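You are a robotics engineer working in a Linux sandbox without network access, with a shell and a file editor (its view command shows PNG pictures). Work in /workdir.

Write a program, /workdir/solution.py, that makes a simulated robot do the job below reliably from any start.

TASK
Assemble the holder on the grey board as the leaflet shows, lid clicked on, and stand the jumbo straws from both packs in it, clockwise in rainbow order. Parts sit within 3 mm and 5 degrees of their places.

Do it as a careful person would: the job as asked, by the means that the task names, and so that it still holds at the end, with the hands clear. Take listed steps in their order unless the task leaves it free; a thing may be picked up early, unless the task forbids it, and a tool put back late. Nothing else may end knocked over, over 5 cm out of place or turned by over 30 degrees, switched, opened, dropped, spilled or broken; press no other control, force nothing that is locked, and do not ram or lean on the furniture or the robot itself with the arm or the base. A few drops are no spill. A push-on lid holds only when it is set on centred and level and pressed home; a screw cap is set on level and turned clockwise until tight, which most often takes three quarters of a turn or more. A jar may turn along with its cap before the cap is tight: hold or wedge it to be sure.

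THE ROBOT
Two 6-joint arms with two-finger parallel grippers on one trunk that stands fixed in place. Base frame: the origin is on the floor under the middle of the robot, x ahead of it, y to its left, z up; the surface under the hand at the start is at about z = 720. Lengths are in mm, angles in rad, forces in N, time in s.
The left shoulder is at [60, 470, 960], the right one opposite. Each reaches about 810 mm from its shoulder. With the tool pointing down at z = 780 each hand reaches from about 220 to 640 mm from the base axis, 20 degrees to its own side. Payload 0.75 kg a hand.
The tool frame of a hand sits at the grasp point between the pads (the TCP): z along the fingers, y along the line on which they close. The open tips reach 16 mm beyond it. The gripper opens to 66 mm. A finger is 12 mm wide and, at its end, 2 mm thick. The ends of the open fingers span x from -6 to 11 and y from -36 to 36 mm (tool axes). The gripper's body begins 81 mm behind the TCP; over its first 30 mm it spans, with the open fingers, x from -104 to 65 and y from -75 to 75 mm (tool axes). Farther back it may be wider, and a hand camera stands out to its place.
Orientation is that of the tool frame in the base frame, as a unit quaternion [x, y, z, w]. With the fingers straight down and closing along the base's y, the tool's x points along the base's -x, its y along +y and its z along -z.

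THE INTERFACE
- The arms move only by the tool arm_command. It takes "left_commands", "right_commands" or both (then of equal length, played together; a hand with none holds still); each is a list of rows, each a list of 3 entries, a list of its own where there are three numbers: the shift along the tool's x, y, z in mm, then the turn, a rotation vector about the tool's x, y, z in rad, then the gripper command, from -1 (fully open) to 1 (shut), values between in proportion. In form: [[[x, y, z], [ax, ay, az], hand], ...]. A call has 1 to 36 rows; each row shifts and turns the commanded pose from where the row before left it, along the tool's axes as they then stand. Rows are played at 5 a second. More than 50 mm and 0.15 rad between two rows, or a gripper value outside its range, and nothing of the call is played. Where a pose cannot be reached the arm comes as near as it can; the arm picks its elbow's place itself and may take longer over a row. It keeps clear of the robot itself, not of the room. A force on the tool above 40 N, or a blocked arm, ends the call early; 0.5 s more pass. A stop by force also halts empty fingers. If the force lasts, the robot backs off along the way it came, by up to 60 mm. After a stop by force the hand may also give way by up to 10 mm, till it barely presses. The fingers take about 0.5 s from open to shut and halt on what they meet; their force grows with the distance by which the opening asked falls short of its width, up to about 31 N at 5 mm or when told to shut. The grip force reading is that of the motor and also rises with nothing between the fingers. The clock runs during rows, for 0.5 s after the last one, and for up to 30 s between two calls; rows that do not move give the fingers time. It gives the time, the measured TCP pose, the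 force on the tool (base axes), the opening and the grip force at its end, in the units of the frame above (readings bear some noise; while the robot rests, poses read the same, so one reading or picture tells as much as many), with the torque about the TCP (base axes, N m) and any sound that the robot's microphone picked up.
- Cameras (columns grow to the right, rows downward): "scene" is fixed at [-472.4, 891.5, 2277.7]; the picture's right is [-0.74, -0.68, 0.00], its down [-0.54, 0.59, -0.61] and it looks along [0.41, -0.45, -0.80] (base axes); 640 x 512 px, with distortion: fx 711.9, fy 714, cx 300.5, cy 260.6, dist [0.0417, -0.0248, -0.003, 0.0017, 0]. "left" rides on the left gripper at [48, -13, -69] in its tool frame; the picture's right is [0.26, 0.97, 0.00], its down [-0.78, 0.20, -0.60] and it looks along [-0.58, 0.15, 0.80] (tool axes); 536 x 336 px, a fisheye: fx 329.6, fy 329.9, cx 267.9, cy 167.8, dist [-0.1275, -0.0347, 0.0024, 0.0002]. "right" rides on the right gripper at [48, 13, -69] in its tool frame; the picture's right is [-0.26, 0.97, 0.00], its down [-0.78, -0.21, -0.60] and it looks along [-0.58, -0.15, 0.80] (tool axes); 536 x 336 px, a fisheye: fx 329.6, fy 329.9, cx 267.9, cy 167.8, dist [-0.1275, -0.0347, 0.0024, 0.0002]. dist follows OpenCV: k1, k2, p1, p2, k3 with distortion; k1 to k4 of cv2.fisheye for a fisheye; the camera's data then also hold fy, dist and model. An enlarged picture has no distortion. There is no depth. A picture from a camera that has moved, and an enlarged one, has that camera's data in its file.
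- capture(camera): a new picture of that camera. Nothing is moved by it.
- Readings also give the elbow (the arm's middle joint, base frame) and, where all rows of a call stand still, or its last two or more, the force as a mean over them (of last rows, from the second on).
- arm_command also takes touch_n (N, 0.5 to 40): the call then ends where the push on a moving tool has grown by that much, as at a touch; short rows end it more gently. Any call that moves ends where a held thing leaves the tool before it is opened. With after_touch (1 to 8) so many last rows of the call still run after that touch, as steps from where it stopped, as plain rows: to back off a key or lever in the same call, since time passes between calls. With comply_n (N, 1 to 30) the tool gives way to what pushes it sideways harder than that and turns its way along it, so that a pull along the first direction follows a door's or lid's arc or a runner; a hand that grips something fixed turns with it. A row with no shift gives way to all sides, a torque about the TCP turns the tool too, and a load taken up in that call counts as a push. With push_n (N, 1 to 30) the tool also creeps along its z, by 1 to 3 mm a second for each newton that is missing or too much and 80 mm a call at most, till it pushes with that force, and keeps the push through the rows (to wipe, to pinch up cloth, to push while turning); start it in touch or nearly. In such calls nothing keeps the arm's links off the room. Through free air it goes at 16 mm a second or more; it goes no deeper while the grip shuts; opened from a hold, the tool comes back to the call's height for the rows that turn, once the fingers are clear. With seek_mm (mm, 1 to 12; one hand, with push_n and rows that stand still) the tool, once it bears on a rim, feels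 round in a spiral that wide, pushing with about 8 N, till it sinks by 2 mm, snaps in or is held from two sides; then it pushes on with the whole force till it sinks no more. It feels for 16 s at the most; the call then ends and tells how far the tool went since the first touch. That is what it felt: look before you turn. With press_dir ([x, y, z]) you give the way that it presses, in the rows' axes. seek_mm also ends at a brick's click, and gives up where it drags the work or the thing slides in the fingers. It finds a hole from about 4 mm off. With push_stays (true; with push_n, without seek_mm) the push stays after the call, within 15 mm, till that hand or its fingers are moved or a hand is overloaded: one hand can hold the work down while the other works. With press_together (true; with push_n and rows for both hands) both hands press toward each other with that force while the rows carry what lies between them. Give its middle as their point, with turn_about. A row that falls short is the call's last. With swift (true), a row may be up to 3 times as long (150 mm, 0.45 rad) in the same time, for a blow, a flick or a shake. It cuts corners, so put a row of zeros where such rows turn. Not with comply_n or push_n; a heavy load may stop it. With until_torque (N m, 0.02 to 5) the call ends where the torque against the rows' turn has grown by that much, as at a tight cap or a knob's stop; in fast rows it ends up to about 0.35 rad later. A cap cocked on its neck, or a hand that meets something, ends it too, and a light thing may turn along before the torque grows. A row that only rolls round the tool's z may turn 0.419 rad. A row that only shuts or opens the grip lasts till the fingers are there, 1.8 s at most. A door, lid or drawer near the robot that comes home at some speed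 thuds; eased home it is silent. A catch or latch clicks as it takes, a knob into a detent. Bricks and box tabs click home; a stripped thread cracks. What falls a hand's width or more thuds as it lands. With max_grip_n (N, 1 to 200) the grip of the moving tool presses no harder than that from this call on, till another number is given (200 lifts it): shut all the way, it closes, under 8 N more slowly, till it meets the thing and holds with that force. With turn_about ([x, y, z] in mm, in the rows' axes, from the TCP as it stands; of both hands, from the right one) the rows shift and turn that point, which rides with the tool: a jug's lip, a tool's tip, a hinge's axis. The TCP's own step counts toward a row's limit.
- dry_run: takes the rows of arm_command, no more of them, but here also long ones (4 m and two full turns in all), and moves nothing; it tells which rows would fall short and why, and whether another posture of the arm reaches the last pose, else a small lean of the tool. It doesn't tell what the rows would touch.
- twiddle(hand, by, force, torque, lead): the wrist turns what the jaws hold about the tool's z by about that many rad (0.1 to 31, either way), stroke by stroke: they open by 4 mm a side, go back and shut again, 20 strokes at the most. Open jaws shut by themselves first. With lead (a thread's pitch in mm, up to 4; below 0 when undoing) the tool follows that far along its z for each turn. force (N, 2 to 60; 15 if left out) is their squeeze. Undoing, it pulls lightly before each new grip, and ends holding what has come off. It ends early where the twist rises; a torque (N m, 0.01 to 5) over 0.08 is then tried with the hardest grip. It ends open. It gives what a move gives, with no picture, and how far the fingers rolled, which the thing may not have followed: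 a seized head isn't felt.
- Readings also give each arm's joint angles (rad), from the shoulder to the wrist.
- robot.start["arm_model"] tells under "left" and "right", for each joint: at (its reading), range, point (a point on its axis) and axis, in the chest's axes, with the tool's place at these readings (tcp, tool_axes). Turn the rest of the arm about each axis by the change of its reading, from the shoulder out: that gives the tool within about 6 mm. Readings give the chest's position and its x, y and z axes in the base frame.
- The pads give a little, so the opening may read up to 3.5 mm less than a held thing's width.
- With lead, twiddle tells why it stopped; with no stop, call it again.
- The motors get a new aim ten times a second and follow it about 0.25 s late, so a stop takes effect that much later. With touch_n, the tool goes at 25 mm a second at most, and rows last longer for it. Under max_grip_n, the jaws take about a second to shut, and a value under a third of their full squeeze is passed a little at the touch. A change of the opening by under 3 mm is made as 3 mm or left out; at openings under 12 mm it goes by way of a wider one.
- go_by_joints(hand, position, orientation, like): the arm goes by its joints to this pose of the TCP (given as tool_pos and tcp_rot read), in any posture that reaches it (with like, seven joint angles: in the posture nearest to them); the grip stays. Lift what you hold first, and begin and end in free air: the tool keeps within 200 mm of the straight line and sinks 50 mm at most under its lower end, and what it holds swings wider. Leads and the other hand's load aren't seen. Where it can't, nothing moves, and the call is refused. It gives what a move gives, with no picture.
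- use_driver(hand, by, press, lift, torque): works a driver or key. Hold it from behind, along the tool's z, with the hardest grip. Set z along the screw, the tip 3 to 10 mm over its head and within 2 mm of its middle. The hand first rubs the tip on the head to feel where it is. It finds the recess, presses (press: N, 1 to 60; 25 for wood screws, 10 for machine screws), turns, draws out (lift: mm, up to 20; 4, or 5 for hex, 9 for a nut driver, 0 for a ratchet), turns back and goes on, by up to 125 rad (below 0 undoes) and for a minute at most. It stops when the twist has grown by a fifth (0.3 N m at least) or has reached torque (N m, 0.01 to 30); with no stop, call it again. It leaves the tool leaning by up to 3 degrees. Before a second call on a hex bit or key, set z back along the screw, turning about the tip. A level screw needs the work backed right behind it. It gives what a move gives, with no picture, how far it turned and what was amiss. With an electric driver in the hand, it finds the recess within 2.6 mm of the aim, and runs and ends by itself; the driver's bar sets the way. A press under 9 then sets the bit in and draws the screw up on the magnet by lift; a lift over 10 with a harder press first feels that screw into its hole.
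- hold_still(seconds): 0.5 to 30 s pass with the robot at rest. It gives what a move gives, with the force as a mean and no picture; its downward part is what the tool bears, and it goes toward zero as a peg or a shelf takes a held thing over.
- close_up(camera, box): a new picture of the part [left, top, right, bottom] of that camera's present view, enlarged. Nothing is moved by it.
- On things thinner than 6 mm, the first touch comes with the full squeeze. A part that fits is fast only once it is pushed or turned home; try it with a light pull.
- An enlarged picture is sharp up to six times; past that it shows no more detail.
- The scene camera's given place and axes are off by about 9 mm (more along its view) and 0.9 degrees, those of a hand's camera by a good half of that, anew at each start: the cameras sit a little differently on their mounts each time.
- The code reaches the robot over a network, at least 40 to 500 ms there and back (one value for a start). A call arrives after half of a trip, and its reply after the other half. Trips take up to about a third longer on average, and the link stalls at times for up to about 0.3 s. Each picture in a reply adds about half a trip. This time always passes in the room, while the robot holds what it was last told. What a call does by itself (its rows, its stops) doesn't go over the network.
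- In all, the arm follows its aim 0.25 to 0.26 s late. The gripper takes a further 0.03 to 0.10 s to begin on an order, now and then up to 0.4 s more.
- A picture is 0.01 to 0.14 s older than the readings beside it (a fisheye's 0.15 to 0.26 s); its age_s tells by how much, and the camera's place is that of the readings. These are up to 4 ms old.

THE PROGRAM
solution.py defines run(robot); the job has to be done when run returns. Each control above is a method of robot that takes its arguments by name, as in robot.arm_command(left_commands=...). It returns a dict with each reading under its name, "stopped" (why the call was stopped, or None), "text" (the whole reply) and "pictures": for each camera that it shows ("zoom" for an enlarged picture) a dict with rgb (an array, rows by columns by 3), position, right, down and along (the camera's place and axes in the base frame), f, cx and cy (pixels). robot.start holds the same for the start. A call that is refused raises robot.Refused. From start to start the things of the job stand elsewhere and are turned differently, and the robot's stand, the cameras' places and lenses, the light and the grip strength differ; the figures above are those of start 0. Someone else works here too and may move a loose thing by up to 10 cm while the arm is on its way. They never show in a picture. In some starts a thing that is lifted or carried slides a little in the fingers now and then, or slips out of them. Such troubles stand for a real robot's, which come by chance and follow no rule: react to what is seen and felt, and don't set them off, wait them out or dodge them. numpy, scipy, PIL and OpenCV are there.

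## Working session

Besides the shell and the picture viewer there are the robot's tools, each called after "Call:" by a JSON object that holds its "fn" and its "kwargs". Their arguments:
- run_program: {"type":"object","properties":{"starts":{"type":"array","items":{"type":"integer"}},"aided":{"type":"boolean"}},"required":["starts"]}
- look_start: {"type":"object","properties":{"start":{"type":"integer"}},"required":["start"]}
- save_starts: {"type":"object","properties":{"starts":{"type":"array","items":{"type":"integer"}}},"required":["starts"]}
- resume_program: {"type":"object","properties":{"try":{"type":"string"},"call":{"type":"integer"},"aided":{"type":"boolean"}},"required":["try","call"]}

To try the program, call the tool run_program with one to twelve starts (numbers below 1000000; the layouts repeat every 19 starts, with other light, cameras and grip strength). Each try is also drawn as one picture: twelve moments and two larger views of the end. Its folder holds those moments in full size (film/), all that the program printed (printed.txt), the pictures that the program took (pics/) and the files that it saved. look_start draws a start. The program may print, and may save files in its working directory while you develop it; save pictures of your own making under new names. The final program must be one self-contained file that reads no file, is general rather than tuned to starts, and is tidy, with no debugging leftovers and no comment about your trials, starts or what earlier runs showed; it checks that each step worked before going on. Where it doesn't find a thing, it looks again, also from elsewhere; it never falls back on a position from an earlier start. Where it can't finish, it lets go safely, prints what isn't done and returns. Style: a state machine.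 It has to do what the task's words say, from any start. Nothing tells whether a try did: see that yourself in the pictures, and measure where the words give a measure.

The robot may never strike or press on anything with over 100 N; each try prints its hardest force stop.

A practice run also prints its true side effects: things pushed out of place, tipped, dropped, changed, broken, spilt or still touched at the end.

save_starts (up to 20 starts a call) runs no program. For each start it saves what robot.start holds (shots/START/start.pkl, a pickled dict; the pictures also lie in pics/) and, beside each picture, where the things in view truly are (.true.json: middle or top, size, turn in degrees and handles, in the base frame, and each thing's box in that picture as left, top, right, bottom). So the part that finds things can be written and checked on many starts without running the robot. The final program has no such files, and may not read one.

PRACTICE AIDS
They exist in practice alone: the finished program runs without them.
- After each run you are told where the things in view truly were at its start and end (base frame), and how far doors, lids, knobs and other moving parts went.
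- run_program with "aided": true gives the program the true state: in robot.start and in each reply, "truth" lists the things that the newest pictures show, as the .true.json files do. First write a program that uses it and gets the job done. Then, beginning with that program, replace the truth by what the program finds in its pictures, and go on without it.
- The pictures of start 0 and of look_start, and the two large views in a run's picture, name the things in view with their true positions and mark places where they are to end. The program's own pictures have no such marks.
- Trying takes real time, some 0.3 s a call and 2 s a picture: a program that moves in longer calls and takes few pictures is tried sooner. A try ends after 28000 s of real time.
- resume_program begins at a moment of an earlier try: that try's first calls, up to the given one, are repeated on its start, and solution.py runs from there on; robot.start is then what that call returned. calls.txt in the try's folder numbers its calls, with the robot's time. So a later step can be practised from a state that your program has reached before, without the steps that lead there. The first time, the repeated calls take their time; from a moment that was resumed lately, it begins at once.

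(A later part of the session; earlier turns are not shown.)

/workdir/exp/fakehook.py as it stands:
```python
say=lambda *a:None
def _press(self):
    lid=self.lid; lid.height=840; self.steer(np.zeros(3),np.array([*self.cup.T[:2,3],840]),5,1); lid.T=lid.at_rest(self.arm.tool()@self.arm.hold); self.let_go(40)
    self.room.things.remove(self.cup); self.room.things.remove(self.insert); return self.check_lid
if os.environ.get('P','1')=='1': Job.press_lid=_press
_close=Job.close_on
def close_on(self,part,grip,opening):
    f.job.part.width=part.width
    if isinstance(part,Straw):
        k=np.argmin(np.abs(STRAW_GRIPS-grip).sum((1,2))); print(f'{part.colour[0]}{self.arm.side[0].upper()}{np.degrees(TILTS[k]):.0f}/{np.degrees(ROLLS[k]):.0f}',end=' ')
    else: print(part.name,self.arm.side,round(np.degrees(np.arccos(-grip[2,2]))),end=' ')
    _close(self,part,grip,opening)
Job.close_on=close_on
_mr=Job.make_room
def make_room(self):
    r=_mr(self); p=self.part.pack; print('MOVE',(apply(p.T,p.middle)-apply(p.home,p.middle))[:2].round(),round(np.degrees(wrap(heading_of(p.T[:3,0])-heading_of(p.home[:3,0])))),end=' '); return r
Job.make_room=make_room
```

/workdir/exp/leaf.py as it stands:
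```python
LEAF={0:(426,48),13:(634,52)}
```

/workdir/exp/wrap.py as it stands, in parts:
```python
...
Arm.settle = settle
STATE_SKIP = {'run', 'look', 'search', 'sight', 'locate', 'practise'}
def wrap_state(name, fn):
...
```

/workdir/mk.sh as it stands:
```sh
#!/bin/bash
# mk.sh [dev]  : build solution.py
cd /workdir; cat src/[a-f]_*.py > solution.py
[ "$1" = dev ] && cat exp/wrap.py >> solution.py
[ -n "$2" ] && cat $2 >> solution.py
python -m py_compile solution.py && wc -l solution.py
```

```bash
cd /workdir; cat src/f_job.py
```

```text
# ----------------------------------------------------------------- the job

# How far a pose may be from its guess: turns about and shifts along the thing's own axes.
UNCALIBRATED = (0.05, 0.05, 0.2, 40, 40, 25)
RESTING = (0.004, 0.004, 0.1, 20, 20, 1.5)
IN_HAND = (0.08, 0.08, 0.08, 8, 8, 8)

PINCH = np.array([0.0, 0.0, 7.0])    # where the pads hold a thing, in the tool frame
STRAW_OPENING = 22.0
PULL = STRAW_LENGTH - Pack.mouth + 10


def pinching(R, point):
    return pose(R, point - R @ PINCH)


# Ways to grip a lying straw, in its frame: tilted toward its tip and rolled round it.
TILTS, ROLLS = grid(np.radians([20, 10, 30, 0]), np.radians([0, 14, -14]))
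STRAW_GRIPS = pinching(Pack.slot(0)[:3, :3].T @ spin(0, ROLLS) @ tool_axes(0.0, TILTS), Straw.handle * UP)
STRAW_GRIP_COST = np.abs(TILTS - np.radians(21)) * 2.5 + np.abs(ROLLS) * 2.5


class Job:
    """The state machine: each state does one step, checks it and gives the next state."""

    def __init__(self, robot):
        self.robot = robot
        self.left, self.right = self.arms = [Arm(robot, "left"), Arm(robot, "right")]
        self.cup, self.insert, self.lid, self.leaflet = Cup(), Insert(), Lid(), Leaflet()
        self.packs = [Pack("left pack"), Pack("right pack")]
        self.room = Room(self.arms, [self.cup, self.insert, self.lid, self.leaflet, *self.packs])
        self.calibration = Calibration(self.arms)
        self.to_do = [self.insert, self.lid] + [Straw(c, pack) for c in RAINBOW for pack in self.packs]
        self.part = self.arm = None

    def run(self):
        state = self.survey
        while state:
            state = state()

    @property
    def watcher(self):
        return self.room.other(self.arm)

    # ---- looking

    def look(self, arm, points, margin=8):
        return arm.look(points, self.room.other(arm), margin)

    def search(self, arm, thing, guess, spread):
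        """Look for a resting thing from afar: round the guess first, then farther out."""
        for offset in [(0, 0), *ring(160, 6)]:
            around = shifted(guess, [*offset, 0])
            marks = apply(around, thing.marks)
            area = np.concatenate([marks + [*step, 0] for step in ring(90, 4)])
            try:
                self.room.watch(arm, area, (420, 480, 540), thing.slopes, [thing])
            except Setback:
                continue
            view = self.look(arm, area, 60)
            fit = thing.spot(view, around, 170, spread, self.lid.standing())
            if fit:
                return view, fit
        raise Setback(f"the {thing.name} is not to be seen")

    def sight(self, arm, thing, reach, spread, **wishes):
        """Look at a resting thing from close by; search for it if it is not where it was."""
        guess = thing.at_rest(thing.T)
        for _ in range(3):
            marks = apply(guess, thing.marks)
            self.room.watch(arm, marks, thing.distances, thing.slopes, [thing], **wishes)
            view = self.look(arm, marks, 1.5 * reach)
            fit = thing.spot(view, guess, reach, spread, self.lid.standing())
            if fit:
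                return view, fit
            thing.T = guess = thing.at_rest(self.search(arm, thing, guess, spread)[1].T)
            wishes["avoid"] = [view.cam]
        raise Setback(f"the {thing.name} is not seen clearly")

    def locate(self, arm, thing, near=None):
        """Measure where a resting thing is, if possible from a posture like the joint readings near."""
        prefer = None if near is None else lambda q, cams: np.linalg.norm((q - near) * JOINT_COST, axis=1)
        view, fit = self.sight(arm, thing, 15, RESTING, prefer=prefer)
        thing.T = fit.T
        return view

    def practise(self, arm, thing, distances=None):
        """Add a sighting to the calibration, from a posture unlike the earlier ones."""
        earlier = np.array([s[2] for s in self.calibration.sightings if s[0] is arm])
        scale = np.array([1.0, 1.5, 1.5, 1.0, 1.0, 0.6])
        seen = copy.copy(thing)
        seen.distances = distances or thing.distances
        view, fit = self.sight(arm, seen, 25, UNCALIBRATED, prefer=lambda q, cams: -2 * np.minimum(
            cdist(q * scale, earlier * scale).min(1), 1.3))
        self.calibration.add(thing, view, fit)

    # ---- states: getting to know the table and the arms

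    def survey(self):
        """Find the holder's parts and the leaflet from high up."""
        for arm in self.arms:
            arm.take_up_aim()
            arm.line(shifted(arm.tool(), 60 * UP), 20)
        self.room.park(self.right)
        x, y = 400.0, 270.0
        for arm, thing in ((self.left, self.lid), (self.left, self.cup), (self.right, self.insert)):
            if arm is self.right:
                self.room.park(self.left)
            view, fit = self.search(arm, thing, upright(x, y - 135, thing.height, -np.pi / 2), UNCALIBRATED)
            self.calibration.add(thing, view, fit)
            x, y = thing.T[:2, 3]
        for arm, things in ((self.right, (self.cup, self.insert)), (self.left, (self.lid, self.cup))):
            for thing in things * 2:
                self.practise(arm, thing, (340, 400, 460))
            if arm is self.right:
                self.room.park(arm)
        guess = upright(*self.cup.T[:2, 3] + [110, 0], TABLE)
        self.leaflet.T = self.leaflet.at_rest(self.search(self.left, self.leaflet, guess, UNCALIBRATED)[1].T)
        self.room.keep_above(TABLE + 45)
        self.room.margin = 35.0
        return self.calibrate

    def calibrate(self):
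        """Look at the parts and packs from many postures, to learn each arm's reading errors."""
        for arm, pack, part in zip(self.arms, self.packs, (self.lid, self.insert)):
            for thing in (part, part, part, self.cup, part, part):
                self.practise(arm, thing)
            guess = upright(*self.cup.T[:2, 3] + [20, 260 * arm.sign], pack.height, arm.sign * np.pi / 2)
            self.calibration.add(pack, *self.search(arm, pack, guess, UNCALIBRATED))
            for _ in range(2):
                self.practise(arm, pack)
            pack.name_colours(self.locate(arm, pack), pack.T)
            pack.home = pack.at_rest(pack.T)
            if arm is self.right:
                self.locate(arm, self.leaflet)
            self.room.park(arm)
        if np.median(self.calibration.solve()) > 1.5:
            raise Setback("the sightings do not agree")
        self.room.keep_above(BOARD)
        self.room.margin = 20.0
        for part in (self.insert, self.lid):
            part.yaw = heading_of(part.T[:3, 0])
        return self.choose

    # ---- states: fetching a part

    def choose(self):
        if not self.to_do:
            return self.finish
        self.part = self.to_do[0]
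        if isinstance(self.part, Straw):
            self.arm = self.arms[self.packs.index(self.part.pack)]
            return self.draw_straw
        return self.pick_part

    def stops(self):
        """Where the part is looked at, where it is about to go in, and where it is let go."""
        part = self.part
        if isinstance(part, Straw):
            hole = self.lid.hole(self.next_hole())
            tips = [hole + 32 * unit(hole - self.lid.T[:3, 3]) + 22 * UP, hole + 7 * UP, hole - 60 * UP]
            return np.array(tips) + STRAW_LENGTH * UP
        heights = (26, 8, part.foot - self.cup.depth + 2) if part is self.insert else (24, 8, -part.foot)
        return self.cup.T[:3, 3] + np.outer(np.add(heights, part.foot), UP)

    def ways_in(self, arm, holds):
        """The part's upright poses at its stops for each turn, and their cost for each hold."""
        part = self.part
        if isinstance(part, Straw):
            turns, axes = np.zeros(36), spin(2, np.arange(36) * np.pi / 18) @ spin(0, np.pi)
        else:
            turns = np.arange(-3, 4) * np.pi / 6
            axes = spin(2, part.yaw + turns)
        poses = pose(axes, self.stops()[:, None])
        q = arm.joints_for(poses[:, None] @ invert(holds)[:, None])
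        clearance = self.room.clearance(arm, q, [self.room.other(arm), part], loaded=False,
                                        opening=part.width + 10).min(0)
        cost = 0.5 * np.abs(q[..., 4] - 1.0).max(0) + np.maximum(25 - clearance, 0) / 50 + 0.5 * np.abs(turns)
        return poses, np.where(arm.clear_of_limits(q).all(0) & (clearance > 2), cost, np.inf)

    def plan_part_grip(self):
        """The arm, and the tool's pose in the part's frame, with which it is best taken to the cup."""
        part = self.part
        heading, tilt = grid(np.arange(12) * np.pi / 6, np.radians(np.arange(0, 46, 5)))
        grips, costs = pinching(tool_axes(heading, tilt), part.handle * UP), []
        for arm in self.arms:
            q = arm.joints_for(np.array([part.T, shifted(part.T, 60 * UP)])[:, None] @ grips)
            clearance = self.room.clearance(arm, q, [part, "table", self.room.other(arm)]).min(0)
            cost = np.where(arm.clear_of_limits(q).all(0) & (clearance > 6),
                            2 * tilt + 0.1 * np.abs(q[0, :, 5]) + np.maximum(25 - clearance, 0) / 50, np.inf)
            if np.isfinite(cost).any():
                cost[np.isfinite(cost)] += self.ways_in(arm, invert(grips[np.isfinite(cost)]))[1].min(1)
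            costs.append(cost - 0.1 * (arm is self.arm))
        side, best = np.unravel_index(np.argmin(costs), np.shape(costs))
        if np.isinf(costs[side][best]):
            raise Setback(f"neither arm can take the {part.name} to the cup")
        return self.arms[side], grips[best]

    def close_on(self, part, grip, opening):
        """Come down on a part along the fingers, shut them and check that they hold it."""
        arm, T = self.arm, part.T @ grip
        self.room.go(arm, arm.joints_for(shifted(T, 35 * UP - 25 * T[:3, 2])))
        arm.set_jaws(opening, rows=1)
        for back in (22, 6):
            arm.line(shifted(T, -back * T[:3, 2]))
            arm.settle(apply(T, [0, 0, -back]), within=1.2, tries=3)
        arm.line(T, 3.0)
        if not arm.settle(T[:3, 3], within=1.0):
            raise Setback(f"the fingers do not get to the {part.name}")
        arm.set_jaws(0, rows=1, max_grip_n=part.squeeze)
        arm.held, arm.hold = part, invert(arm.tool()) @ part.T
        self.check_hold()

    def check_hold(self):
        if abs(self.arm.opening - self.arm.held.width + 1) > 4.5:
            raise Setback(f"the {self.arm.held.name} is not in the fingers")

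    def pick_part(self):
        part = self.part
        self.arm, grip = self.plan_part_grip()
        self.room.park(self.watcher)
        self.locate(self.arm, self.cup)
        self.locate(self.arm, part, self.arm.joints_for(part.T @ grip))
        arm, grip = self.plan_part_grip()
        if arm is not self.arm:
            return self.pick_part
        self.close_on(part, grip, part.width + 24)
        arm.line(shifted(arm.tool(), 60 * UP))
        return self.carry

    def draw_ways(self, T):
        """The clearance of each way to grip and draw a straw, if it lay at the pose T."""
        arm, pack = self.arm, self.part.pack
        out = shifted(T, -PULL * T[:3, 2])
        stations = np.array([shifted(T, 50 * UP), T, (T + out) / 2, out, shifted(out, 50 * UP)])
        q = arm.joints_for(stations[:, None] @ STRAW_GRIPS)
        ignore = [pack, "table", self.room.other(arm)]
        clearance = self.room.clearance(arm, q, ignore, opening=16).min(0)
        clearance = np.minimum(clearance, self.room.gap(stations[:, :3, 3], ignore).min() - STRAW_RADIUS)
        return np.where(arm.clear_of_limits(q).all(0), clearance, -np.inf)

    def next_hole(self):
        """The holes are filled clockwise, from the one that is nearest to the leaflet."""
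        turn = heading_of(self.leaflet.T[:3, 0]) - heading_of(self.lid.T[:3, 0])
        first = next(iter(self.lid.straws), round(turn / self.lid.period))
        return (first - len(self.lid.straws)) % 12

    def draw_straw(self):
        """Find the straw in its pack, grip its free end and draw it out of the sleeve."""
        arm, straw, pack = self.arm, self.part, self.part.pack
        slot = next(k for k, colour in pack.slots.items() if colour == straw.colour)
        self.room.park(self.watcher)
        view = self.locate(arm, pack, arm.joints_for(pack.T @ pack.slot(slot) @ STRAW_GRIPS[0]))
        T = self.straw_in_pack(view, pack, slot)
        standable = np.isfinite(self.ways_in(arm, invert(STRAW_GRIPS))[1]).any(1)
        clearance = np.where(standable, self.draw_ways(T), -np.inf)
        if clearance.max() < 8 or (len(pack.slots) == 1 and not pack.near_home(pack.T, 45, 26)):
            return self.make_room
        straw.T = T
        grip = STRAW_GRIPS[np.argmin(STRAW_GRIP_COST + np.maximum(20 - clearance, 0) / 10 + 9 * (clearance < 8))]
        self.close_on(straw, grip, STRAW_OPENING)
        start = shifted(arm.tool(), 3 * UP)
        for way in np.linspace(0, PULL, 5):
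            goal = shifted(start, -way * T[:3, 2])
            arm.line(goal, 6.0)
            arm.settle(goal[:3, 3], within=2.0, tries=2)
        self.check_hold()
        del pack.slots[slot]
        arm.line(shifted(goal, 60 * UP))
        return self.carry

    def straw_in_pack(self, view, pack, slot):
        """The pose of one straw, which has some play in its slot."""
        model, guess = straw_model(pack.slots[slot], 0, 100), pack.T @ pack.slot(slot)
        starts = [shifted(guess, way * guess[:3, 2]) for way in (0, -4, 4, -8, -12, -18, -24)]
        start = sweep(view, model, starts, 3, 1.5, 2.0)[0]
        fit = Fit([view], model, start, (0.03, 0.002, 0.001, 0.3, 4, 4), reach=3.0)
        if fit.share < 0.6:
            raise Setback(f"the {pack.slots[slot]} straw is not seen in the {pack.name}")
        return fit.T

    def make_room(self):
        """Slide the pack a little, by one of its straws, so that the straws can be drawn clear."""
        arm, pack = self.arm, self.part.pack
        standable = np.isfinite(self.ways_in(arm, invert(STRAW_GRIPS))[1]).any(1)

        def room_at(T):
            return min(self.draw_ways(T @ pack.slot(k))[standable].max()
                       for k in {min(pack.slots), max(pack.slots)})

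        goal = next((T for least in (16, 10) for T in pack.places() if room_at(T) > least), None)
        if goal is None:
            raise Setback(f"there is no room to draw from the {pack.name}")
        ways = {}
        for k in pack.slots:
            q = arm.joints_for(np.array([pack.T, goal])[:, None] @ pack.slot(k) @ STRAW_GRIPS)
            clearance = self.room.clearance(arm, q, [pack, "table", self.watcher], opening=STRAW_OPENING).min(0)
            for way in np.flatnonzero(arm.clear_of_limits(q).all(0) & (clearance > 8)):
                ways[k, way] = STRAW_GRIP_COST[way] + max(25 - clearance[way], 0) / 10 + 0.05 * abs(k - 2.5)
        if not ways:
            raise Setback(f"the {pack.name} cannot be reached")
        slot, way = min(ways, key=ways.get)
        handle = Straw(pack.slots[slot], pack)
        handle.T = self.straw_in_pack(self.locate(arm, pack), pack, slot)
        self.close_on(handle, STRAW_GRIPS[way], STRAW_OPENING)
        middle, tool = pose(p=pack.middle), invert(pack.T @ pose(p=pack.middle)) @ arm.tool()
        path = blend(pack.T @ middle, upright(*goal[:2, 3], pack.T[2, 3], heading_of(goal[:3, 0])) @ middle, 3, 0.02)
        for leg in np.array_split(path @ tool, min(3, len(path))):
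            arm.follow(arm.joints_for(leg))
            arm.settle(leg[-1][:3, 3], within=2.0, tries=2)
        pack.T = goal
        self.let_go(STRAW_OPENING)
        return self.draw_straw

    def let_go(self, opening, rise=50):
        """Open the fingers a little, draw them back, and open them fully."""
        arm = self.arm
        arm.set_jaws(opening)
        arm.held = None
        T = arm.tool()
        arm.line(shifted(T, rise * unit(UP - 0.7 * T[:3, 2])))
        arm.set_jaws(FULL_OPENING, rows=1)

    # ---- states: putting it in place

    def carry(self):
        """Bring the part to where it is looked at, above the cup or beside its hole."""
        arm, part = self.arm, self.part
        self.check_hold()
        poses, costs = self.ways_in(arm, arm.hold[None])
        if np.isinf(costs.min()):
            raise Setback(f"the {part.name} cannot be brought upright to its place")
        goal = poses[0, costs.argmin()]
        self.room.go(arm, arm.joints_for(goal @ invert(arm.hold)))
        self.check_hold()
        return self.align

    def view_of(self, target, points, renew):
        """A picture by the watcher, whose pose is set right by the target in it; None if that is not seen."""
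        view, held = self.look(self.watcher, points, 20), self.arm.tool() @ self.arm.hold
        fit = target.spot(view, target.T, 9, RESTING, self.lid.standing() + [
            (held @ T, radius, length) for T, radius, length in self.part.bulk])
        if fit and renew:
            target.T = target.at_rest(fit.T)
        if fit:
            view.cam = target.T @ invert(fit.T) @ view.cam
            return view

    def align(self):
        """Let the other hand look from two sides at how the part lies in the fingers; set it upright."""
        arm, part = self.arm, self.part
        target = self.lid if isinstance(part, Straw) else self.cup
        guess, views, fits, tried = arm.tool() @ arm.hold, [], [], []
        points = np.r_[apply(guess, part.marks), apply(target.T, target.marks)]
        while len(fits) < 2:
            if len(tried) == 4:
                raise Setback(f"the {part.name} is not seen in the fingers")
            self.room.watch(self.watcher, points, (280, 340), (25, 38, 50), avoid=tried)
            tried.append(self.watcher.tool() @ self.watcher.eye())
            view = self.view_of(target, points, not views)
            if not view:
                self.locate(self.watcher, target)
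                if np.linalg.norm(apply(target.T, target.marks) - points[len(part.marks):], axis=1).max() > 5:
                    return self.carry
            fit = view and part.spot(view, guess, 14, IN_HAND, self.lid.standing())
            if fit:
                views.append(view)
                fits.append(fit)
        fit = fuse(views, fits, part.edges, guess, IN_HAND, self.lid.standing())
        if fit.share < 0.6:
            raise Setback(f"the two views of the {part.name} do not agree")
        arm.hold = invert(arm.tool()) @ fit.T
        lean = np.cross(fit.T[:3, 2], UP) * np.sign(fit.T[2, 2])
        foot = apply(fit.T, [0, 0, STRAW_LENGTH * isinstance(part, Straw)])
        arm.line(pose(exp_rot(lean), foot) @ pose(p=-foot) @ arm.tool(), 5.0)
        if np.linalg.norm(lean) > np.radians(4):
            return self.carry
        return self.stand_straw if target is self.lid else self.set_part

    def steer(self, point, goal, pace, within):
        """Bring a point of the held part to a goal, keeping the part upright."""
        arm = self.arm
        T = arm.tool() @ arm.hold
        T = pose(exp_rot(np.cross(T[:3, 2], UP) * np.sign(T[2, 2])) @ T[:3, :3])
        arm.line(pose(T[:3, :3], goal - apply(T, point)) @ invert(arm.hold), pace)
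        return arm.settle(goal, apply(arm.hold, point), within)

    def lowest(self, point):
        """The lowest place of the held part, from this point up, at which the hand can let go."""
        arm, places = self.arm, point + np.outer(np.arange(0, 40, 2), UP)
        q = arm.joints_for(pose((arm.tool() @ arm.hold)[:3, :3], places) @ invert(arm.hold))
        free = self.room.clearance(arm, q, [self.watcher], loaded=False, opening=self.part.width + 10) > 2
        return places[np.argmax(free) if free.any() else -1]

    def set_part(self):
        """Lower the insert into the cup, or the lid onto it."""
        arm, part = self.arm, self.part
        _, over_rim, seat = self.stops()
        self.steer(np.zeros(3), over_rim, 8.0, (0.6, 0.6, 2.0))
        self.check_hold()
        if part is self.lid:
            return self.press_lid
        for share in (0.4, 0.75):
            self.steer(np.zeros(3), over_rim + share * (seat - over_rim), 6.0, (1.2, 1.2, 4.0))
        self.steer(np.zeros(3), self.lowest(seat - 7 * UP), 4.0, (1.2, 1.2, 1.5))
        part.height = self.cup.height - self.cup.depth + part.foot
        part.T = part.at_rest(arm.tool() @ arm.hold)
        arm.set_jaws(part.width + 10)
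        arm.held = None
        arm.line(shifted(arm.tool(), 70 * UP))
        arm.set_jaws(FULL_OPENING, rows=1)
        return self.check_insert

    def check_insert(self):
        self.to_do.remove(self.insert)
        return self.choose

    def press_lid(self):
        arm, lid = self.arm, self.lid
        level_tool = arm.tool()
        for step in range(16):
            z = arm.tool()[2, 3] - 4
            arm.line(pose(level_tool[:3, :3], [*level_tool[:2, 3], z]), 2.0)
            say("  press", (arm.tool() @ arm.hold)[:3, 3] - self.cup.T[:3, 3], np.array(arm.reply[arm.side + "_contact_force"]), arm.opening, arm.reply["text"][-0:0])
            if arm.reply[arm.side + "_contact_force"][2] > 30:
                break
        say(arm.reply["text"])
        lid.T = lid.at_rest(arm.tool() @ arm.hold)
        lid.height = lid.T[2, 3] = (arm.tool() @ arm.hold)[2, 3]
        arm.aim, arm.lean = arm.q + arm.lag(arm.q, 0), np.zeros(6)
        arm.take_up_aim()
        self.let_go(lid.width + 16)
        self.room.things.remove(self.cup)
        self.room.things.remove(self.insert)
        return self.check_lid

    def check_lid(self):
        for _ in range(2):
            view, fit = self.sight(self.arm, self.lid, 15, (0.05, 0.05, 0.1, 20, 20, 10), avoid=[self.arm.tool() @ self.arm.eye()])
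            self.lid.height = fit.T[2, 3]
            self.lid.T = self.lid.at_rest(fit.T)
        self.to_do.remove(self.lid)
        return self.choose

    def stand_straw(self):
        """Bring the tip over its hole, look once more, and let the straw down into the cup."""
        arm, straw, k = self.arm, self.part, self.next_hole()
        tip = STRAW_LENGTH * UP
        self.steer(tip, self.lid.hole(k) + 7 * UP, 5.0, (0.7, 0.7, 2.0))
        guess = arm.tool() @ arm.hold
        view = self.view_of(self.lid, np.r_[apply(guess, straw.marks[2:]), apply(self.lid.T, self.lid.marks)], False)
        if not view:
            return self.carry
        fit = Fit([view], straw_model(straw.colour, 110), guess, (0.003, 0.003, 0.001, 1, 1, 0.7), self.lid.standing(), 3.0)
        if fit.count > 20:
            arm.hold = invert(arm.tool()) @ fit.T
        self.steer(tip, self.lid.hole(k) + 3 * UP, 2.0, (0.5, 0.5, 1.5))
        self.steer(tip, self.lid.hole(k) - 12 * UP, 2.0, (1.5, 1.5, 3.0))
        self.check_hold()
        self.view_of(self.lid, np.r_[apply(guess, straw.marks), apply(self.lid.T, self.lid.marks)], False)
        goal = self.lowest(np.array([*self.lid.hole(k)[:2], STRAW_TOP + 20])) - tip + 3 * UP
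        for point in np.linspace(self.lid.hole(k), goal, 3)[1:]:
            self.steer(tip, point, 6.0, (2.0, 2.0, 3.0))
        self.let_go(STRAW_OPENING, 40)
        self.lid.straws[k] = straw.colour
        return self.check_straw

    def check_straw(self):
        self.look(self.watcher, np.r_[apply(self.lid.T, self.lid.marks), apply(self.lid.T, self.lid.marks + 120 * UP)])
        self.to_do.remove(self.part)
        return self.choose

    def finish(self):
        for arm in self.arms:
            self.room.park(arm)


def run(robot):
    Job(robot).run()
```

View /workdir/start0/pics/000_scene.png

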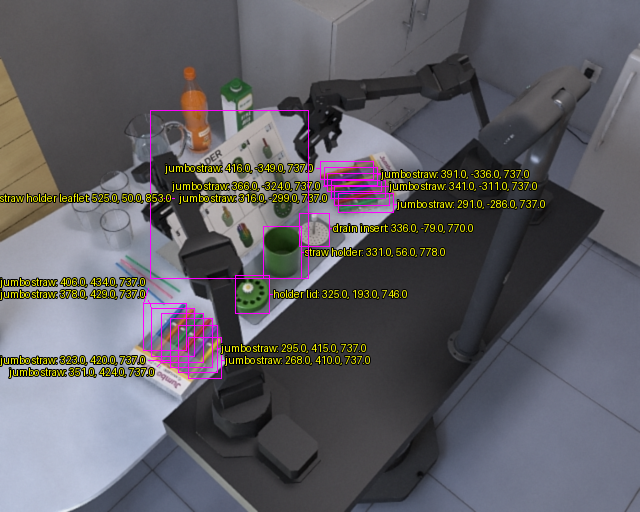

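```bash
cd /workdir; ls v | head -50; ls runs/012_start0 | head -20; cat exp/fake.py | head -120; cat exp/rv.py; cat mont.py
```

```text
a.png
b.png
m.png
m2.png
p.png
sc0.png
sc12.png
sc18.png
sc6.png
calls.txt
film
film.png
log.txt
o001.jpg
o002.jpg
o003.jpg
o004.jpg
o005.jpg
o006.jpg
o007.jpg
o008.jpg
o009.jpg
o010.jpg
o011.jpg
o012.jpg
o013.jpg
o014.jpg
o015.jpg
o016.jpg
"""A kinematic stand-in with perfect vision, to test planning: fake.py start [start...]"""
import pickle,sys,glob,time,os,traceback
exec(open('/workdir/exp/lay.py').read().split("if __name__")[0])
for f in sorted(glob.glob('/workdir/src/[a-f]_*.py')): exec(compile(open(f).read(),f,'exec'))
np.set_printoptions(precision=1,suppress=True,linewidth=200)
SAG*=0; DRAG*=0; DRAG_PER_LOAD*=0
VERB=os.environ.get('V')
class Fake:
    class Refused(Exception): pass
    def __init__(s,st):
        s.start=pickle.load(open(f'/workdir/shots/{st}/start.pkl','rb')); s.r=dict(s.start); s.n=0; s.pics=0; s.rows=0
        s.T={a:pose(Rotation.from_quat(s.r[a+'_tcp_rot']).as_matrix(),s.r[a+'_tool_pos']) for a in ('left','right')}
        s.mount={a:invert(s.T[a])@camera_pose(s.start['pictures'][a]) for a in s.T}
    def rep(s):
        s.n+=1
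        for a,T in s.T.items(): s.r[a+'_tcp_rot']=Rotation.from_matrix(T[:3,:3]).as_quat(); s.r[a+'_tool_pos']=T[:3,3].copy(); s.r[a+'_mean force']=[0,0,0]
        return dict(s.r)
    def arm_command(s,**k):
        for a in s.T:
            for d,w,g in k.get(a+'_commands',[]):
                assert np.linalg.norm(d)<=50 and np.linalg.norm(w)<=.15 and -1<=g<=1
                s.T[a]=s.T[a]@twist(np.r_[w,d]); s.rows+=1
                s.r[a+'_opening']=(1-g)*33 if g<1 else s.job.part.width-1
        return s.rep()
    def go_by_joints(s,hand,position,orientation,**k): s.T[hand]=pose(Rotation.from_quat(orientation).as_matrix(),position); return s.rep()
    def close_up(s,camera,box):
        r=s.rep(); s.pics+=1; C=s.T[camera]@s.mount[camera]
        r['pictures']={'zoom':dict(rgb=np.zeros((16,16,3),'u1'),f=20.,cx=8,cy=8,position=C[:3,3],right=C[:3,0],down=C[:3,1],along=C[:3,2])}; return r
def truth(st):
    T=things(st); cup=cup_of(T); W={}
    W['cup']=upright(cup[0],cup[1],831,-1.57); W['lid']=upright(cup[0],cup[1]+137,747,-1.57); W['insert']=upright(cup[0],cup[1]-135,737,-1.57)
    lf=LEAF.get(st,cup[:2]+[100,-5]); W['leaflet']=upright(lf[0],lf[1],720,0)
    for sg,n in ((1,'left pack'),(-1,'right pack')):
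        S=sorted([t for t in T if t['name']=='jumbo straw' and sg*(t['centre'][1]-cup[1])>0],key=lambda t:t['centre'][0])
        a=np.radians(S[0]['yaw']); c=np.mean([t['centre'] for t in S],0)-105*level(a); W[n]=upright(*c,a)
    return W
LEAF={}
if os.path.exists('/workdir/exp/leaf.py'): exec(open('/workdir/exp/leaf.py').read())
class F: pass
def mkfit(T): f=F(); f.T=T; f.weight=np.diag([1e6]*3+[50]*3); f.share=1; f.count=100; return f
def spot(self,view,guess,reach,spread,cyl=()):
    job=view.arm.robot.job
    if job.part is not None or self.name not in W: return mkfit(guess)
    return mkfit(W[self.name]) if np.linalg.norm((W[self.name]-guess)[:2,3])<reach else None
Thing.spot=spot
def name_colours(self,view,T): self.slots=dict(enumerate('blue orange green red purple yellow'.split() if 'left' in self.name else 'green red blue yellow purple orange'.split()))
Pack.name_colours=name_colours
Fit=lambda views,model,guess,*a,**k: mkfit(guess)
sweep=lambda view,model,starts,*a,**k:(starts[len(starts)//2],1.0)
_si=Setback.__init__
def si(self,*a): _si(self,*a); print('   SETBACK',f.job.part and f.job.part.name,*a)
Setback.__init__=si
if os.path.exists('/workdir/exp/fakehook.py'): exec(open('/workdir/exp/fakehook.py').read())
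for st in map(int,sys.argv[1:]):
    W=truth(st); f=Fake(st); t=time.time(); f.job=Job(f)
    try: f.job.run()
    except Exception: print(traceback.format_exc()[-900:])
    print(st,f.n,'calls',f.pics,'pics',f.rows,'rows',round(time.time()-t),'s',flush=True)
exec(open('/workdir/exp/rect.py').read()); exec(open('/workdir/exp/dev.py').read())
import json
def load(run):
    """views of a run: n -> (View, picture, meta)"""
    M=pickle.load(open(f'/workdir/runs/{run}/views.pkl','rb')); fs=sorted(glob.glob(f'/workdir/runs/{run}/pics/*zoom.png')); st=int(run.split('start')[1])
    start=pickle.load(open(f'/workdir/shots/{st%19}/start.pkl','rb'))
    def get(n):
        m=M[n]; pic=json.load(open(fs[n-1][:-4]+'.json')); pic['rgb']=cv2.imread(fs[n-1])[...,::-1]; pic.update(f=m['f'],cx=m['centre'][0],cy=m['centre'][1])
        a=Arm(Still(start),m['side']); o=Arm(Still(start),'left' if m['side']=='right' else 'right')
        a.errors,a.opening,o.errors,o.opening,o.q=m['errors'],m['opening'],m['oerr'],m['oopen'],m['oq']
        v=View(a,pic,o); v.cam=m['cam']; v.free=v.past_hands(o); return v,pic,m
    return get
import cv2,numpy as np,glob,sys
def mont(fs,out,cols=3,size=None,label=True):
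    ims=[cv2.imread(f) if isinstance(f,str) else f for f in fs]
    if size is None: size=(max(i.shape[1] for i in ims),max(i.shape[0] for i in ims))
    o=[]
    for f,i in zip(fs,ims):
        s=min(size[0]/i.shape[1],size[1]/i.shape[0])
        if abs(s-1)>1e-3: i=cv2.resize(i,(int(i.shape[1]*s),int(i.shape[0]*s)),interpolation=cv2.INTER_AREA if s<1 else cv2.INTER_CUBIC)
        c=np.zeros((size[1],size[0],3),np.uint8); c[:i.shape[0],:i.shape[1]]=i
        if label and isinstance(f,str): cv2.putText(c,f.split('/')[-1][:-4],(4,14),0,0.5,(0,255,255),1)
        o.append(c)
    while len(o)%cols: o.append(np.zeros_like(o[0]))
    cv2.imwrite(out,np.vstack([np.hstack(o[k:k+cols]) for k in range(0,len(o),cols)]))
if __name__=='__main__':
    out=sys.argv[1]; cols=int(sys.argv[2]); sz=sys.argv[3]
    size=None if sz=='-' else tuple(map(int,sz.split('x')))
    mont(sys.argv[4:],out,cols,size)
```

```bash
cd /workdir; sed -i "s/STATE_SKIP = {'run', 'look', 'search', 'sight', 'locate', 'practise'}/STATE_SKIP = {'run', 'stops', 'next_hole', 'check_hold', 'plan_part_grip'}/" exp/wrap.py; ./mk.sh dev; python exp/lay.py 2>/dev/null | head -22 | cut -c1-200
```

```text
1571 solution.py
 0 cup [331.  56.] front 429  | n=6 yaw   100 free dx   -5 dy   71 end dx   13 dy  -33 near x 304 | n=6 yaw  -117 free dx   35 dy   95 end dx   82 dy    2 near x 386
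 1 cup [465.  61.] front 579  | n=6 yaw    80 free dx  -33 dy   14 end dx  -51 dy  -90 near x 390 | n=6 yaw  -100 free dx   68 dy   45 end dx   86 dy  -59 near x 527
 2 cup [479.  69.] front 593  | n=6 yaw    79 free dx  -44 dy   13 end dx  -64 dy  -90 near x 391 | n=6 yaw   -86 free dx  -65 dy   67 end dx  -73 dy  -37 near x 380
 3 cup [302.  11.] front 429  | n=6 yaw    91 free dx    7 dy   64 end dx    9 dy  -41 near x 298 | n=6 yaw  -107 free dx   46 dy   75 end dx   76 dy  -26 near x 371
 4 cup [500. -51.] front 614  | n=6 yaw    89 free dx    2 dy   21 end dx    0 dy  -84 near x 474 | n=6 yaw   -88 free dx    2 dy   40 end dx   -1 dy  -65 near x 473
 5 cup [420.  36.] front 534  | n=6 yaw    80 free dx  -57 dy   45 end dx  -75 dy  -59 near x 322 | n=6 yaw   -93 free dx   19 dy   54 end dx   25 dy  -51 near x 420
 6 cup [315.  12.] front 429  | n=6 yaw   102 free dx   -4 dy   57 end dx   18 dy  -45 near x 310 | n=6 yaw  -108 free dx   57 dy   45 end dx   90 dy  -55 near x 386
 7 cup [470. -40.] front 584  | n=6 yaw    88 free dx  -23 dy   30 end dx  -26 dy  -75 near x 418 | n=6 yaw   -87 free dx  -32 dy   57 end dx  -38 dy  -48 near x 406
 8 cup [381.  96.] front 479  | n=6 yaw    84 free dx  -34 dy   48 end dx  -45 dy  -57 near x 295 | n=6 yaw   -88 free dx   53 dy   52 end dx   50 dy  -53 near x 389
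 9 cup [322.   0.] front 429  | n=6 yaw   100 free dx    7 dy   72 end dx   25 dy  -32 near x 316 | n=6 yaw   -70 free dx  -51 dy   42 end dx  -87 dy  -56 near x 211
10 cup [297.  86.] front 429  | n=6 yaw    99 free dx    9 dy   34 end dx   26 dy  -69 near x 317 | n=6 yaw   -95 free dx   29 dy   31 end dx   38 dy  -73 near x 328
11 cup [298. -16.] front 429  | n=6 yaw   109 free dx   15 dy   42 end dx   49 dy  -58 near x 346 | n=6 yaw   -91 free dx   -2 dy   43 end dx   -0 dy  -62 near x 289
12 cup [407. -59.] front 521  | n=6 yaw   100 free dx    6 dy   41 end dx   24 dy  -63 near x 407 | n=6 yaw   -87 free dx   90 dy    8 end dx   84 dy  -97 near x 465
13 cup [509.  66.] front 623  | n=6 yaw    82 free dx  -51 dy   28 end dx  -65 dy  -76 near x 419 | n=6 yaw  -107 free dx   45 dy   73 end dx   75 dy  -28 near x 564
14 cup [412. -51.] front 526  | n=6 yaw    92 free dx  -22 dy   62 end dx  -19 dy  -43 near x 367 | n=6 yaw   -84 free dx   54 dy   41 end dx   43 dy  -64 near x 430
15 cup [453.  34.] front 567  | n=6 yaw   102 free dx   22 dy   97 end dx   44 dy   -5 near x 474 | n=6 yaw   -73 free dx   28 dy   12 end dx   -2 dy  -89 near x 431
16 cup [300. -66.] front 429  | n=6 yaw   105 free dx   19 dy   67 end dx   46 dy  -35 near x 340 | n=6 yaw   -97 free dx  -15 dy   48 end dx   -2 dy  -56 near x 288
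17 cup [464.  13.] front 578  | n=6 yaw   101 free dx   15 dy   64 end dx   35 dy  -39 near x 475 | n=6 yaw   -96 free dx   18 dy   64 end dx   29 dy  -41 near x 468
18 cup [316.  90.] front 429  | n=6 yaw    90 free dx  -44 dy   65 end dx  -44 dy  -40 near x 245 | n=6 yaw   -85 free dx   41 dy   21 end dx   32 dy  -83 near x 322
```

Call:
{"fn": "run_program", "kwargs": {"starts": [7,5]}}

```text
start 7: the program ran to its end; ended at 229 s after 90 calls; force stops 0; side effects: sh drain is still touched; picture: runs/013_start7/film.png
truly, at the start (base frame, mm): straw holder middle [470.0, -40.0, 778.0], turned -92.0 degrees; drain insert middle [465.0, -175.0, 770.0], turned -92.0 degrees; jumbo straw middle [425.0, 308.0, 737.0], turned 88.0 degrees; jumbo straw middle [453.0, 308.0, 737.0], turned 88.0 degrees; jumbo straw middle [481.0, 307.0, 737.0], turned 88.0 degrees; jumbo straw middle [509.0, 306.0, 737.0], turned 88.0 degrees; jumbo straw middle [537.0, 305.0, 737.0], turned 88.0 degrees; jumbo straw middle [565.0, 305.0, 737.0], turned 88.0 degrees; jumbo straw middle [417.0, -418.0, 737.0], turned -87.0 degrees; jumbo straw middle [445.0, -417.0, 737.0], turned -87.0 degrees; jumbo straw middle [473.0, -416.0, 737.0], turned -87.0 degrees; jumbo straw middle [501.0, -415.0, 737.0], turned -87.0 degrees; jumbo straw middle [529.0, -413.0, 737.0], turned -87.0 degrees; jumbo straw middle [557.0, -412.0, 737.0], turned -87.0 degrees; holder lid middle [474.0, 97.0, 746.0], turned -92.0 degrees; parts board middle [470.0, -40.0, 723.0], turned -92.0 degrees
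truly, at the end (base frame, mm): straw holder middle [470.0, -40.0, 778.0], turned -92.0 degrees; drain insert middle [463.0, -175.0, 827.0], turned -92.0 degrees; jumbo straw middle [425.0, 308.0, 737.0], turned 88.0 degrees; jumbo straw middle [453.0, 308.0, 737.0], turned 88.0 degrees; jumbo straw middle [481.0, 307.0, 737.0], turned 88.0 degrees; jumbo straw middle [509.0, 306.0, 737.0], turned 88.0 degrees; jumbo straw middle [537.0, 305.0, 737.0], turned 88.0 degrees; jumbo straw middle [565.0, 305.0, 737.0], turned 88.0 degrees; jumbo straw middle [417.0, -418.0, 737.0], turned -87.0 degrees; jumbo straw middle [445.0, -417.0, 737.0], turned -87.0 degrees; jumbo straw middle [473.0, -416.0, 737.0], turned -87.0 degrees; jumbo straw middle [501.0, -415.0, 737.0], turned -87.0 degrees; jumbo straw middle [529.0, -413.0, 737.0], turned -87.0 degrees; jumbo straw middle [557.0, -412.0, 737.0], turned -87.0 degrees; holder lid middle [474.0, 97.0, 746.0], turned -92.0 degrees; parts board middle [470.0, -40.0, 723.0], turned -92.0 degrees
Traceback (most recent call last):
  File "solution.py", line 1567, in run
    job = DEV['job'] = Job(Spy(robot)); job.run()
                                        ~~~~~~~^^
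  File "solution.py", line 1034, in run
    state = state()
  File "solution.py", line 1542, in inner
    r = fn(self)
  File "solution.py", line 1327, in carry
    raise Setback(f"the {part.name} cannot be brought upright to its place")
<run_path>.Setback: the insert cannot be brought upright to its place

calls 90 pictures 35 time 167

start 5: the program ran to its end; ended at 255 s after 113 calls; force stops 0; side effects: sh drain is still touched; picture: runs/013_start5/film.png
truly, at the start (base frame, mm): straw holder middle [420.0, 36.0, 778.0], turned -94.0 degrees; drain insert middle [410.0, -99.0, 770.0], turned -94.0 degrees; jumbo straw middle [358.0, 419.0, 737.0], turned 80.0 degrees; jumbo straw middle [385.0, 414.0, 737.0], turned 80.0 degrees; jumbo straw middle [413.0, 409.0, 737.0], turned 80.0 degrees; jumbo straw middle [440.0, 404.0, 737.0], turned 80.0 degrees; jumbo straw middle [468.0, 399.0, 737.0], turned 80.0 degrees; jumbo straw middle [495.0, 394.0, 737.0], turned 80.0 degrees; jumbo straw middle [409.0, -326.0, 737.0], turned -93.0 degrees; jumbo straw middle [437.0, -328.0, 737.0], turned -93.0 degrees; jumbo straw middle [465.0, -329.0, 737.0], turned -93.0 degrees; jumbo straw middle [492.0, -330.0, 737.0], turned -93.0 degrees; jumbo straw middle [520.0, -332.0, 737.0], turned -93.0 degrees; jumbo straw middle [548.0, -333.0, 737.0], turned -93.0 degrees; holder lid middle [430.0, 172.0, 746.0], turned -94.0 degrees; parts board middle [420.0, 36.0, 723.0], turned -94.0 degrees
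truly, at the end (base frame, mm): straw holder middle [420.0, 36.0, 778.0], turned -94.0 degrees; drain insert middle [419.0, 45.0, 899.0], turned -95.0 degrees; jumbo straw middle [358.0, 419.0, 737.0], turned 80.0 degrees; jumbo straw middle [385.0, 414.0, 737.0], turned 80.0 degrees; jumbo straw middle [413.0, 409.0, 737.0], turned 80.0 degrees; jumbo straw middle [440.0, 404.0, 737.0], turned 80.0 degrees; jumbo straw middle [468.0, 399.0, 737.0], turned 80.0 degrees; jumbo straw middle [495.0, 394.0, 737.0], turned 80.0 degrees; jumbo straw middle [409.0, -326.0, 737.0], turned -93.0 degrees; jumbo straw middle [437.0, -328.0, 737.0], turned -93.0 degrees; jumbo straw middle [465.0, -329.0, 737.0], turned -93.0 degrees; jumbo straw middle [492.0, -330.0, 737.0], turned -93.0 degrees; jumbo straw middle [520.0, -332.0, 737.0], turned -93.0 degrees; jumbo straw middle [548.0, -333.0, 737.0], turned -93.0 degrees; holder lid middle [430.0, 172.0, 746.0], turned -94.0 degrees; parts board middle [420.0, 36.0, 723.0], turned -94.0 degrees
)
  File "solution.py", line 1542, in inner
    r = fn(self)
  File "solution.py", line 1357, in align
    self.locate(self.watcher, target)
    ~~~~~~~~~~~^^^^^^^^^^^^^^^^^^^^^^
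  File "solution.py", line 1078, in locate
    view, fit = self.sight(arm, thing, 15, RESTING, prefer=prefer)
                ~~~~~~~~~~^^^^^^^^^^^^^^^^^^^^^^^^^^^^^^^^^^^^^^^^
  File "solution.py", line 1071, in sight
    thing.T = guess = thing.at_rest(self.search(arm, thing, guess, spread)[1].T)
                                    ~~~~~~~~~~~^^^^^^^^^^^^^^^^^^^^^^^^^^^
  File "solution.py", line 1059, in search
    raise Setback(f"the {thing.name} is not to be seen")
<run_path>.Setback: the cup is not to be seen

calls 113 pictures 45 time 203
```

```bash
cd /workdir; for s in 7 5; do echo "--- $s"; grep -v "^  File\|^    " runs/013_start$s/log.txt | cut -c1-190 | sed -n '/misfits/,$p' | head -60; done; grep -c BAD runs/013_start*/log.txt; grep "BAD\|no sweep" runs/013_start*/log.txt | cut -c1-170 | head -20
```

```text
--- 7
[77] misfits [0.6 0.5 0.2 0.3 0.5 0.3 0.5 0.7 0.9 0.9 0.4 0.8 0.8 0.7 0.4 0.7 0.8 0.5 0.6 0.7 0.6 0.8 0.2 0.6 0.4 0.2 0.3 0.3 0.2]
[77] left [-0.3  0.4 -0.1  1.3  0.5 -0.9  0.  -0.2 -0.7 -0.7  0.   0.  -0.8  0.7  0.4 -1.1  0.3 -0.6]
[77] right [ 0.1  0.5 -0.5  0.2 -0.   1.5  0.  -0.6 -0.2  0.7 -0.1 -0.   0.3 -0.1  0.4 -1.6  0.4 -0.6]
[77] cup [470.6 -36.1 831. ] r[  -0.    -0.  -173.7] 
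[77] insert [ 467.4 -171.9  734. ] r[ -0.   -0.  -91.7] 
[77] lid [474.3 101.1 747. ] r[ -0.  -0. -92.] 
[77] leaflet [579.7 -46.1 721.7] r[-0.1 -0.   0.1] 
[77] left pack [489.8 206.9 737. ] r[ 0.   0.  88.4] {3: 'red', 1: 'orange', 5: 'yellow', 2: 'green', 0: 'blue', 4: 'purple'}
[77] right pack [ 484.4 -307.7  737. ] r[  0.    0.  -87.2] {1: 'red', 5: 'orange', 3: 'yellow', 0: 'green', 2: 'blue', 4: 'purple'}
[77] == choose  t=153
[77] == pick_part insert t=153
[80]   v34 right cup: ok share 0.91 n 164 at [471.6 -36.4 831.8] off [-0.   0.1 -0.  -1.   0.4  0.8]
[82]   v35 right insert: ok share 0.96 n 334 at [ 467.8 -171.4  734.1] off [ 0.  -0.   0.  -0.4  0.4  0.1]
[85]   settle True in 0: [ 0.3  1.1 -0.5] -> [ 0.3  1.1 -0.5]
[87]   settle True in 1: [0.7 1.5 1.2] -> [0.6 1.1 1.1]
[88]   settle True in 0: [-0.9 -0.5 -0.5] -> [-0.9 -0.5 -0.5]
[90] == carry insert t=167
[90]   SETBACK the insert cannot be brought upright to its place
[90] Traceback (most recent call last):
<run_path>.Setback: the insert cannot be brought upright to its place

--- 5
[75] misfits [0.8 1.5 1.  0.9 0.5 0.8 1.4 2.3 0.9 1.9 1.1 1.4 2.  1.6 0.9 1.5 1.2 1.6 1.  0.9 1.7 1.2 1.4 1.5 0.8 1.4 2.  1.3 0.5]
[75] left [ 1.2  0.6 -0.4 -1.2 -0.1 -1.   0.  -1.   0.8  1.7  0.8  0.  -1.5  0.2  0.1 -1.  -2.5  0.4]
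[75] right [ 0.3  0.8 -1.  -1.   0.2 -1.  -0.  -0.6 -0.1  2.1  1.6  0.  -0.7  0.7  0.3  0.6  0.4  1. ]
[75] cup [425.7  34.8 831. ] r[  -0.    -0.  -109.1] 
[75] insert [ 415.6 -101.6  734. ] r[ -0.   -0.  -94.3] 
[75] lid [435.3 173.4 747. ] r[ -0.   -0.  -93.6] 
[75] leaflet [536.4  48.7 723.3] r[ 0.3 -0.2 -0.4] 
[75] left pack [411.8 305.3 737. ] r[ 0.   0.  81.2] {3: 'red', 1: 'orange', 5: 'yellow', 2: 'green', 0: 'blue', 4: 'purple'}
[75] right pack [ 487.9 -229.4  737. ] r[ -0.   -0.  -92.6] {1: 'red', 5: 'orange', 3: 'yellow', 0: 'green', 2: 'blue', 4: 'purple'}
[75] == choose  t=150
[75] == pick_part insert t=150
[78]   v34 right cup: ok share 0.87 n 156 at [425.6  38.1 831.8] off [-0.   0.4  0.  -3.  -1.2  0.8]
[80]   v35 right insert: ok share 0.98 n 338 at [ 416.6 -103.8  731.4] off [ 0.4 -0.5  0.5  2.1  1.2 -2.6]
[84]   settle True in 1: [ 0.5  0.4 -1.3] -> [1.1 0.7 1. ]
[86]   settle True in 1: [0.7 1.9 2.2] -> [-0.5 -0.1  0.4]
[88]   settle True in 1: [ 1.1 -0.1 -2.6] -> [ 0.3 -0.9  0.8]
[90] == carry insert t=163
[92] == align insert t=169
[94]   v36 left cup: ok share 0.75 n 77 at [424.6  33.3 829.9] off [ 0.  -0.3 -0.   4.8  0.6 -1.9]
[94]   v36 left insert: ok share 0.87 n 307 at [424.3  40.9 863.2] off [-0.4  0.5  0.1 -3.2 -1.   0.2]
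[97]   v37 left cup: BAD share 0.74 n 90 at [433.   37.2 830.6] off [-0.7 -0.6  0.  -6.4  6.7 -0.4]
[99]   v38 left cup: BAD share 0.17 n 30 at [430.9  42.  830.3] off [  0.1   0.1   0.  -10.3   3.1  -0.7]
[101]   v39 left cup: BAD share 0.35 n 63 at [427.8  41.7 831.7] off [ 0.1 -0.1  0.  -9.   0.3  0.7]
[103]   v40 left cup: BAD share 0.62 n 46 at [495.4 -39.2 831. ] off [  0.   -0.    0.   97.8 -60.4   0. ]
[105]   v41 left cup: BAD share 0.20 n 36 at [385.1 200.8 831. ] off [  -0.     0.    -0.    11.8 -122.3    0. ]
[107]   v42 left cup: BAD share 0.44 n 79 at [374.8 197.3 828.8] off [ -0.1  -0.1  -0.  -33.9  20.3  -2.2]
[109]   v43 left cup: BAD share 0.44 n 80 at [416.   32.2 831.7] off [ -0.   -0.    0.  -48.6 143.4   0.7]
[111]   v44 left cup: BAD share 0.49 n 88 at [427.3  39.  831.1] off [  -0.2    0.1   -0.  -163.4   30.9    0.1]
[113]   v45 left cup: BAD share 0.34 n 61 at [432.1  42.1 829.9] off [  -0.     0.     0.  -115.5 -116.7   -1.1]
[113]   SETBACK the cup is not to be seen
[113] Traceback (most recent call last):
<run_path>.Setback: the cup is not to be seen

runs/013_start5/log.txt:9
runs/013_start7/log.txt:0
runs/013_start5/log.txt:[97]   v37 left cup: BAD share 0.74 n 90 at [433.   37.2 830.6] off [-0.7 -0.6  0.  -6.4  6.7 -0.4]
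runs/013_start5/log.txt:[99]   v38 left cup: BAD share 0.17 n 30 at [430.9  42.  830.3] off [  0.1   0.1   0.  -10.3   3.1  -0.7]
runs/013_start5/log.txt:[101]   v39 left cup: BAD share 0.35 n 63 at [427.8  41.7 831.7] off [ 0.1 -0.1  0.  -9.   0.3  0.7]
runs/013_start5/log.txt:[103]   v40 left cup: BAD share 0.62 n 46 at [495.4 -39.2 831. ] off [  0.   -0.    0.   97.8 -60.4   0. ]
runs/013_start5/log.txt:[105]   v41 left cup: BAD share 0.20 n 36 at [385.1 200.8 831. ] off [  -0.     0.    -0.    11.8 -122.3    0. ]
runs/013_start5/log.txt:[107]   v42 left cup: BAD share 0.44 n 79 at [374.8 197.3 828.8] off [ -0.1  -0.1  -0.  -33.9  20.3  -2.2]
runs/013_start5/log.txt:[109]   v43 left cup: BAD share 0.44 n 80 at [416.   32.2 831.7] off [ -0.   -0.    0.  -48.6 143.4   0.7]
runs/013_start5/log.txt:[111]   v44 left cup: BAD share 0.49 n 88 at [427.3  39.  831.1] off [  -0.2    0.1   -0.  -163.4   30.9    0.1]
runs/013_start5/log.txt:[113]   v45 left cup: BAD share 0.34 n 61 at [432.1  42.1 829.9] off [  -0.     0.     0.  -115.5 -116.7   -1.1]
```

```bash
cd /workdir; python mont.py v/m.png 3 500x500 runs/013_start5/o0{34,35,36,37,38,39}.jpg
```

```text
(no output)
```

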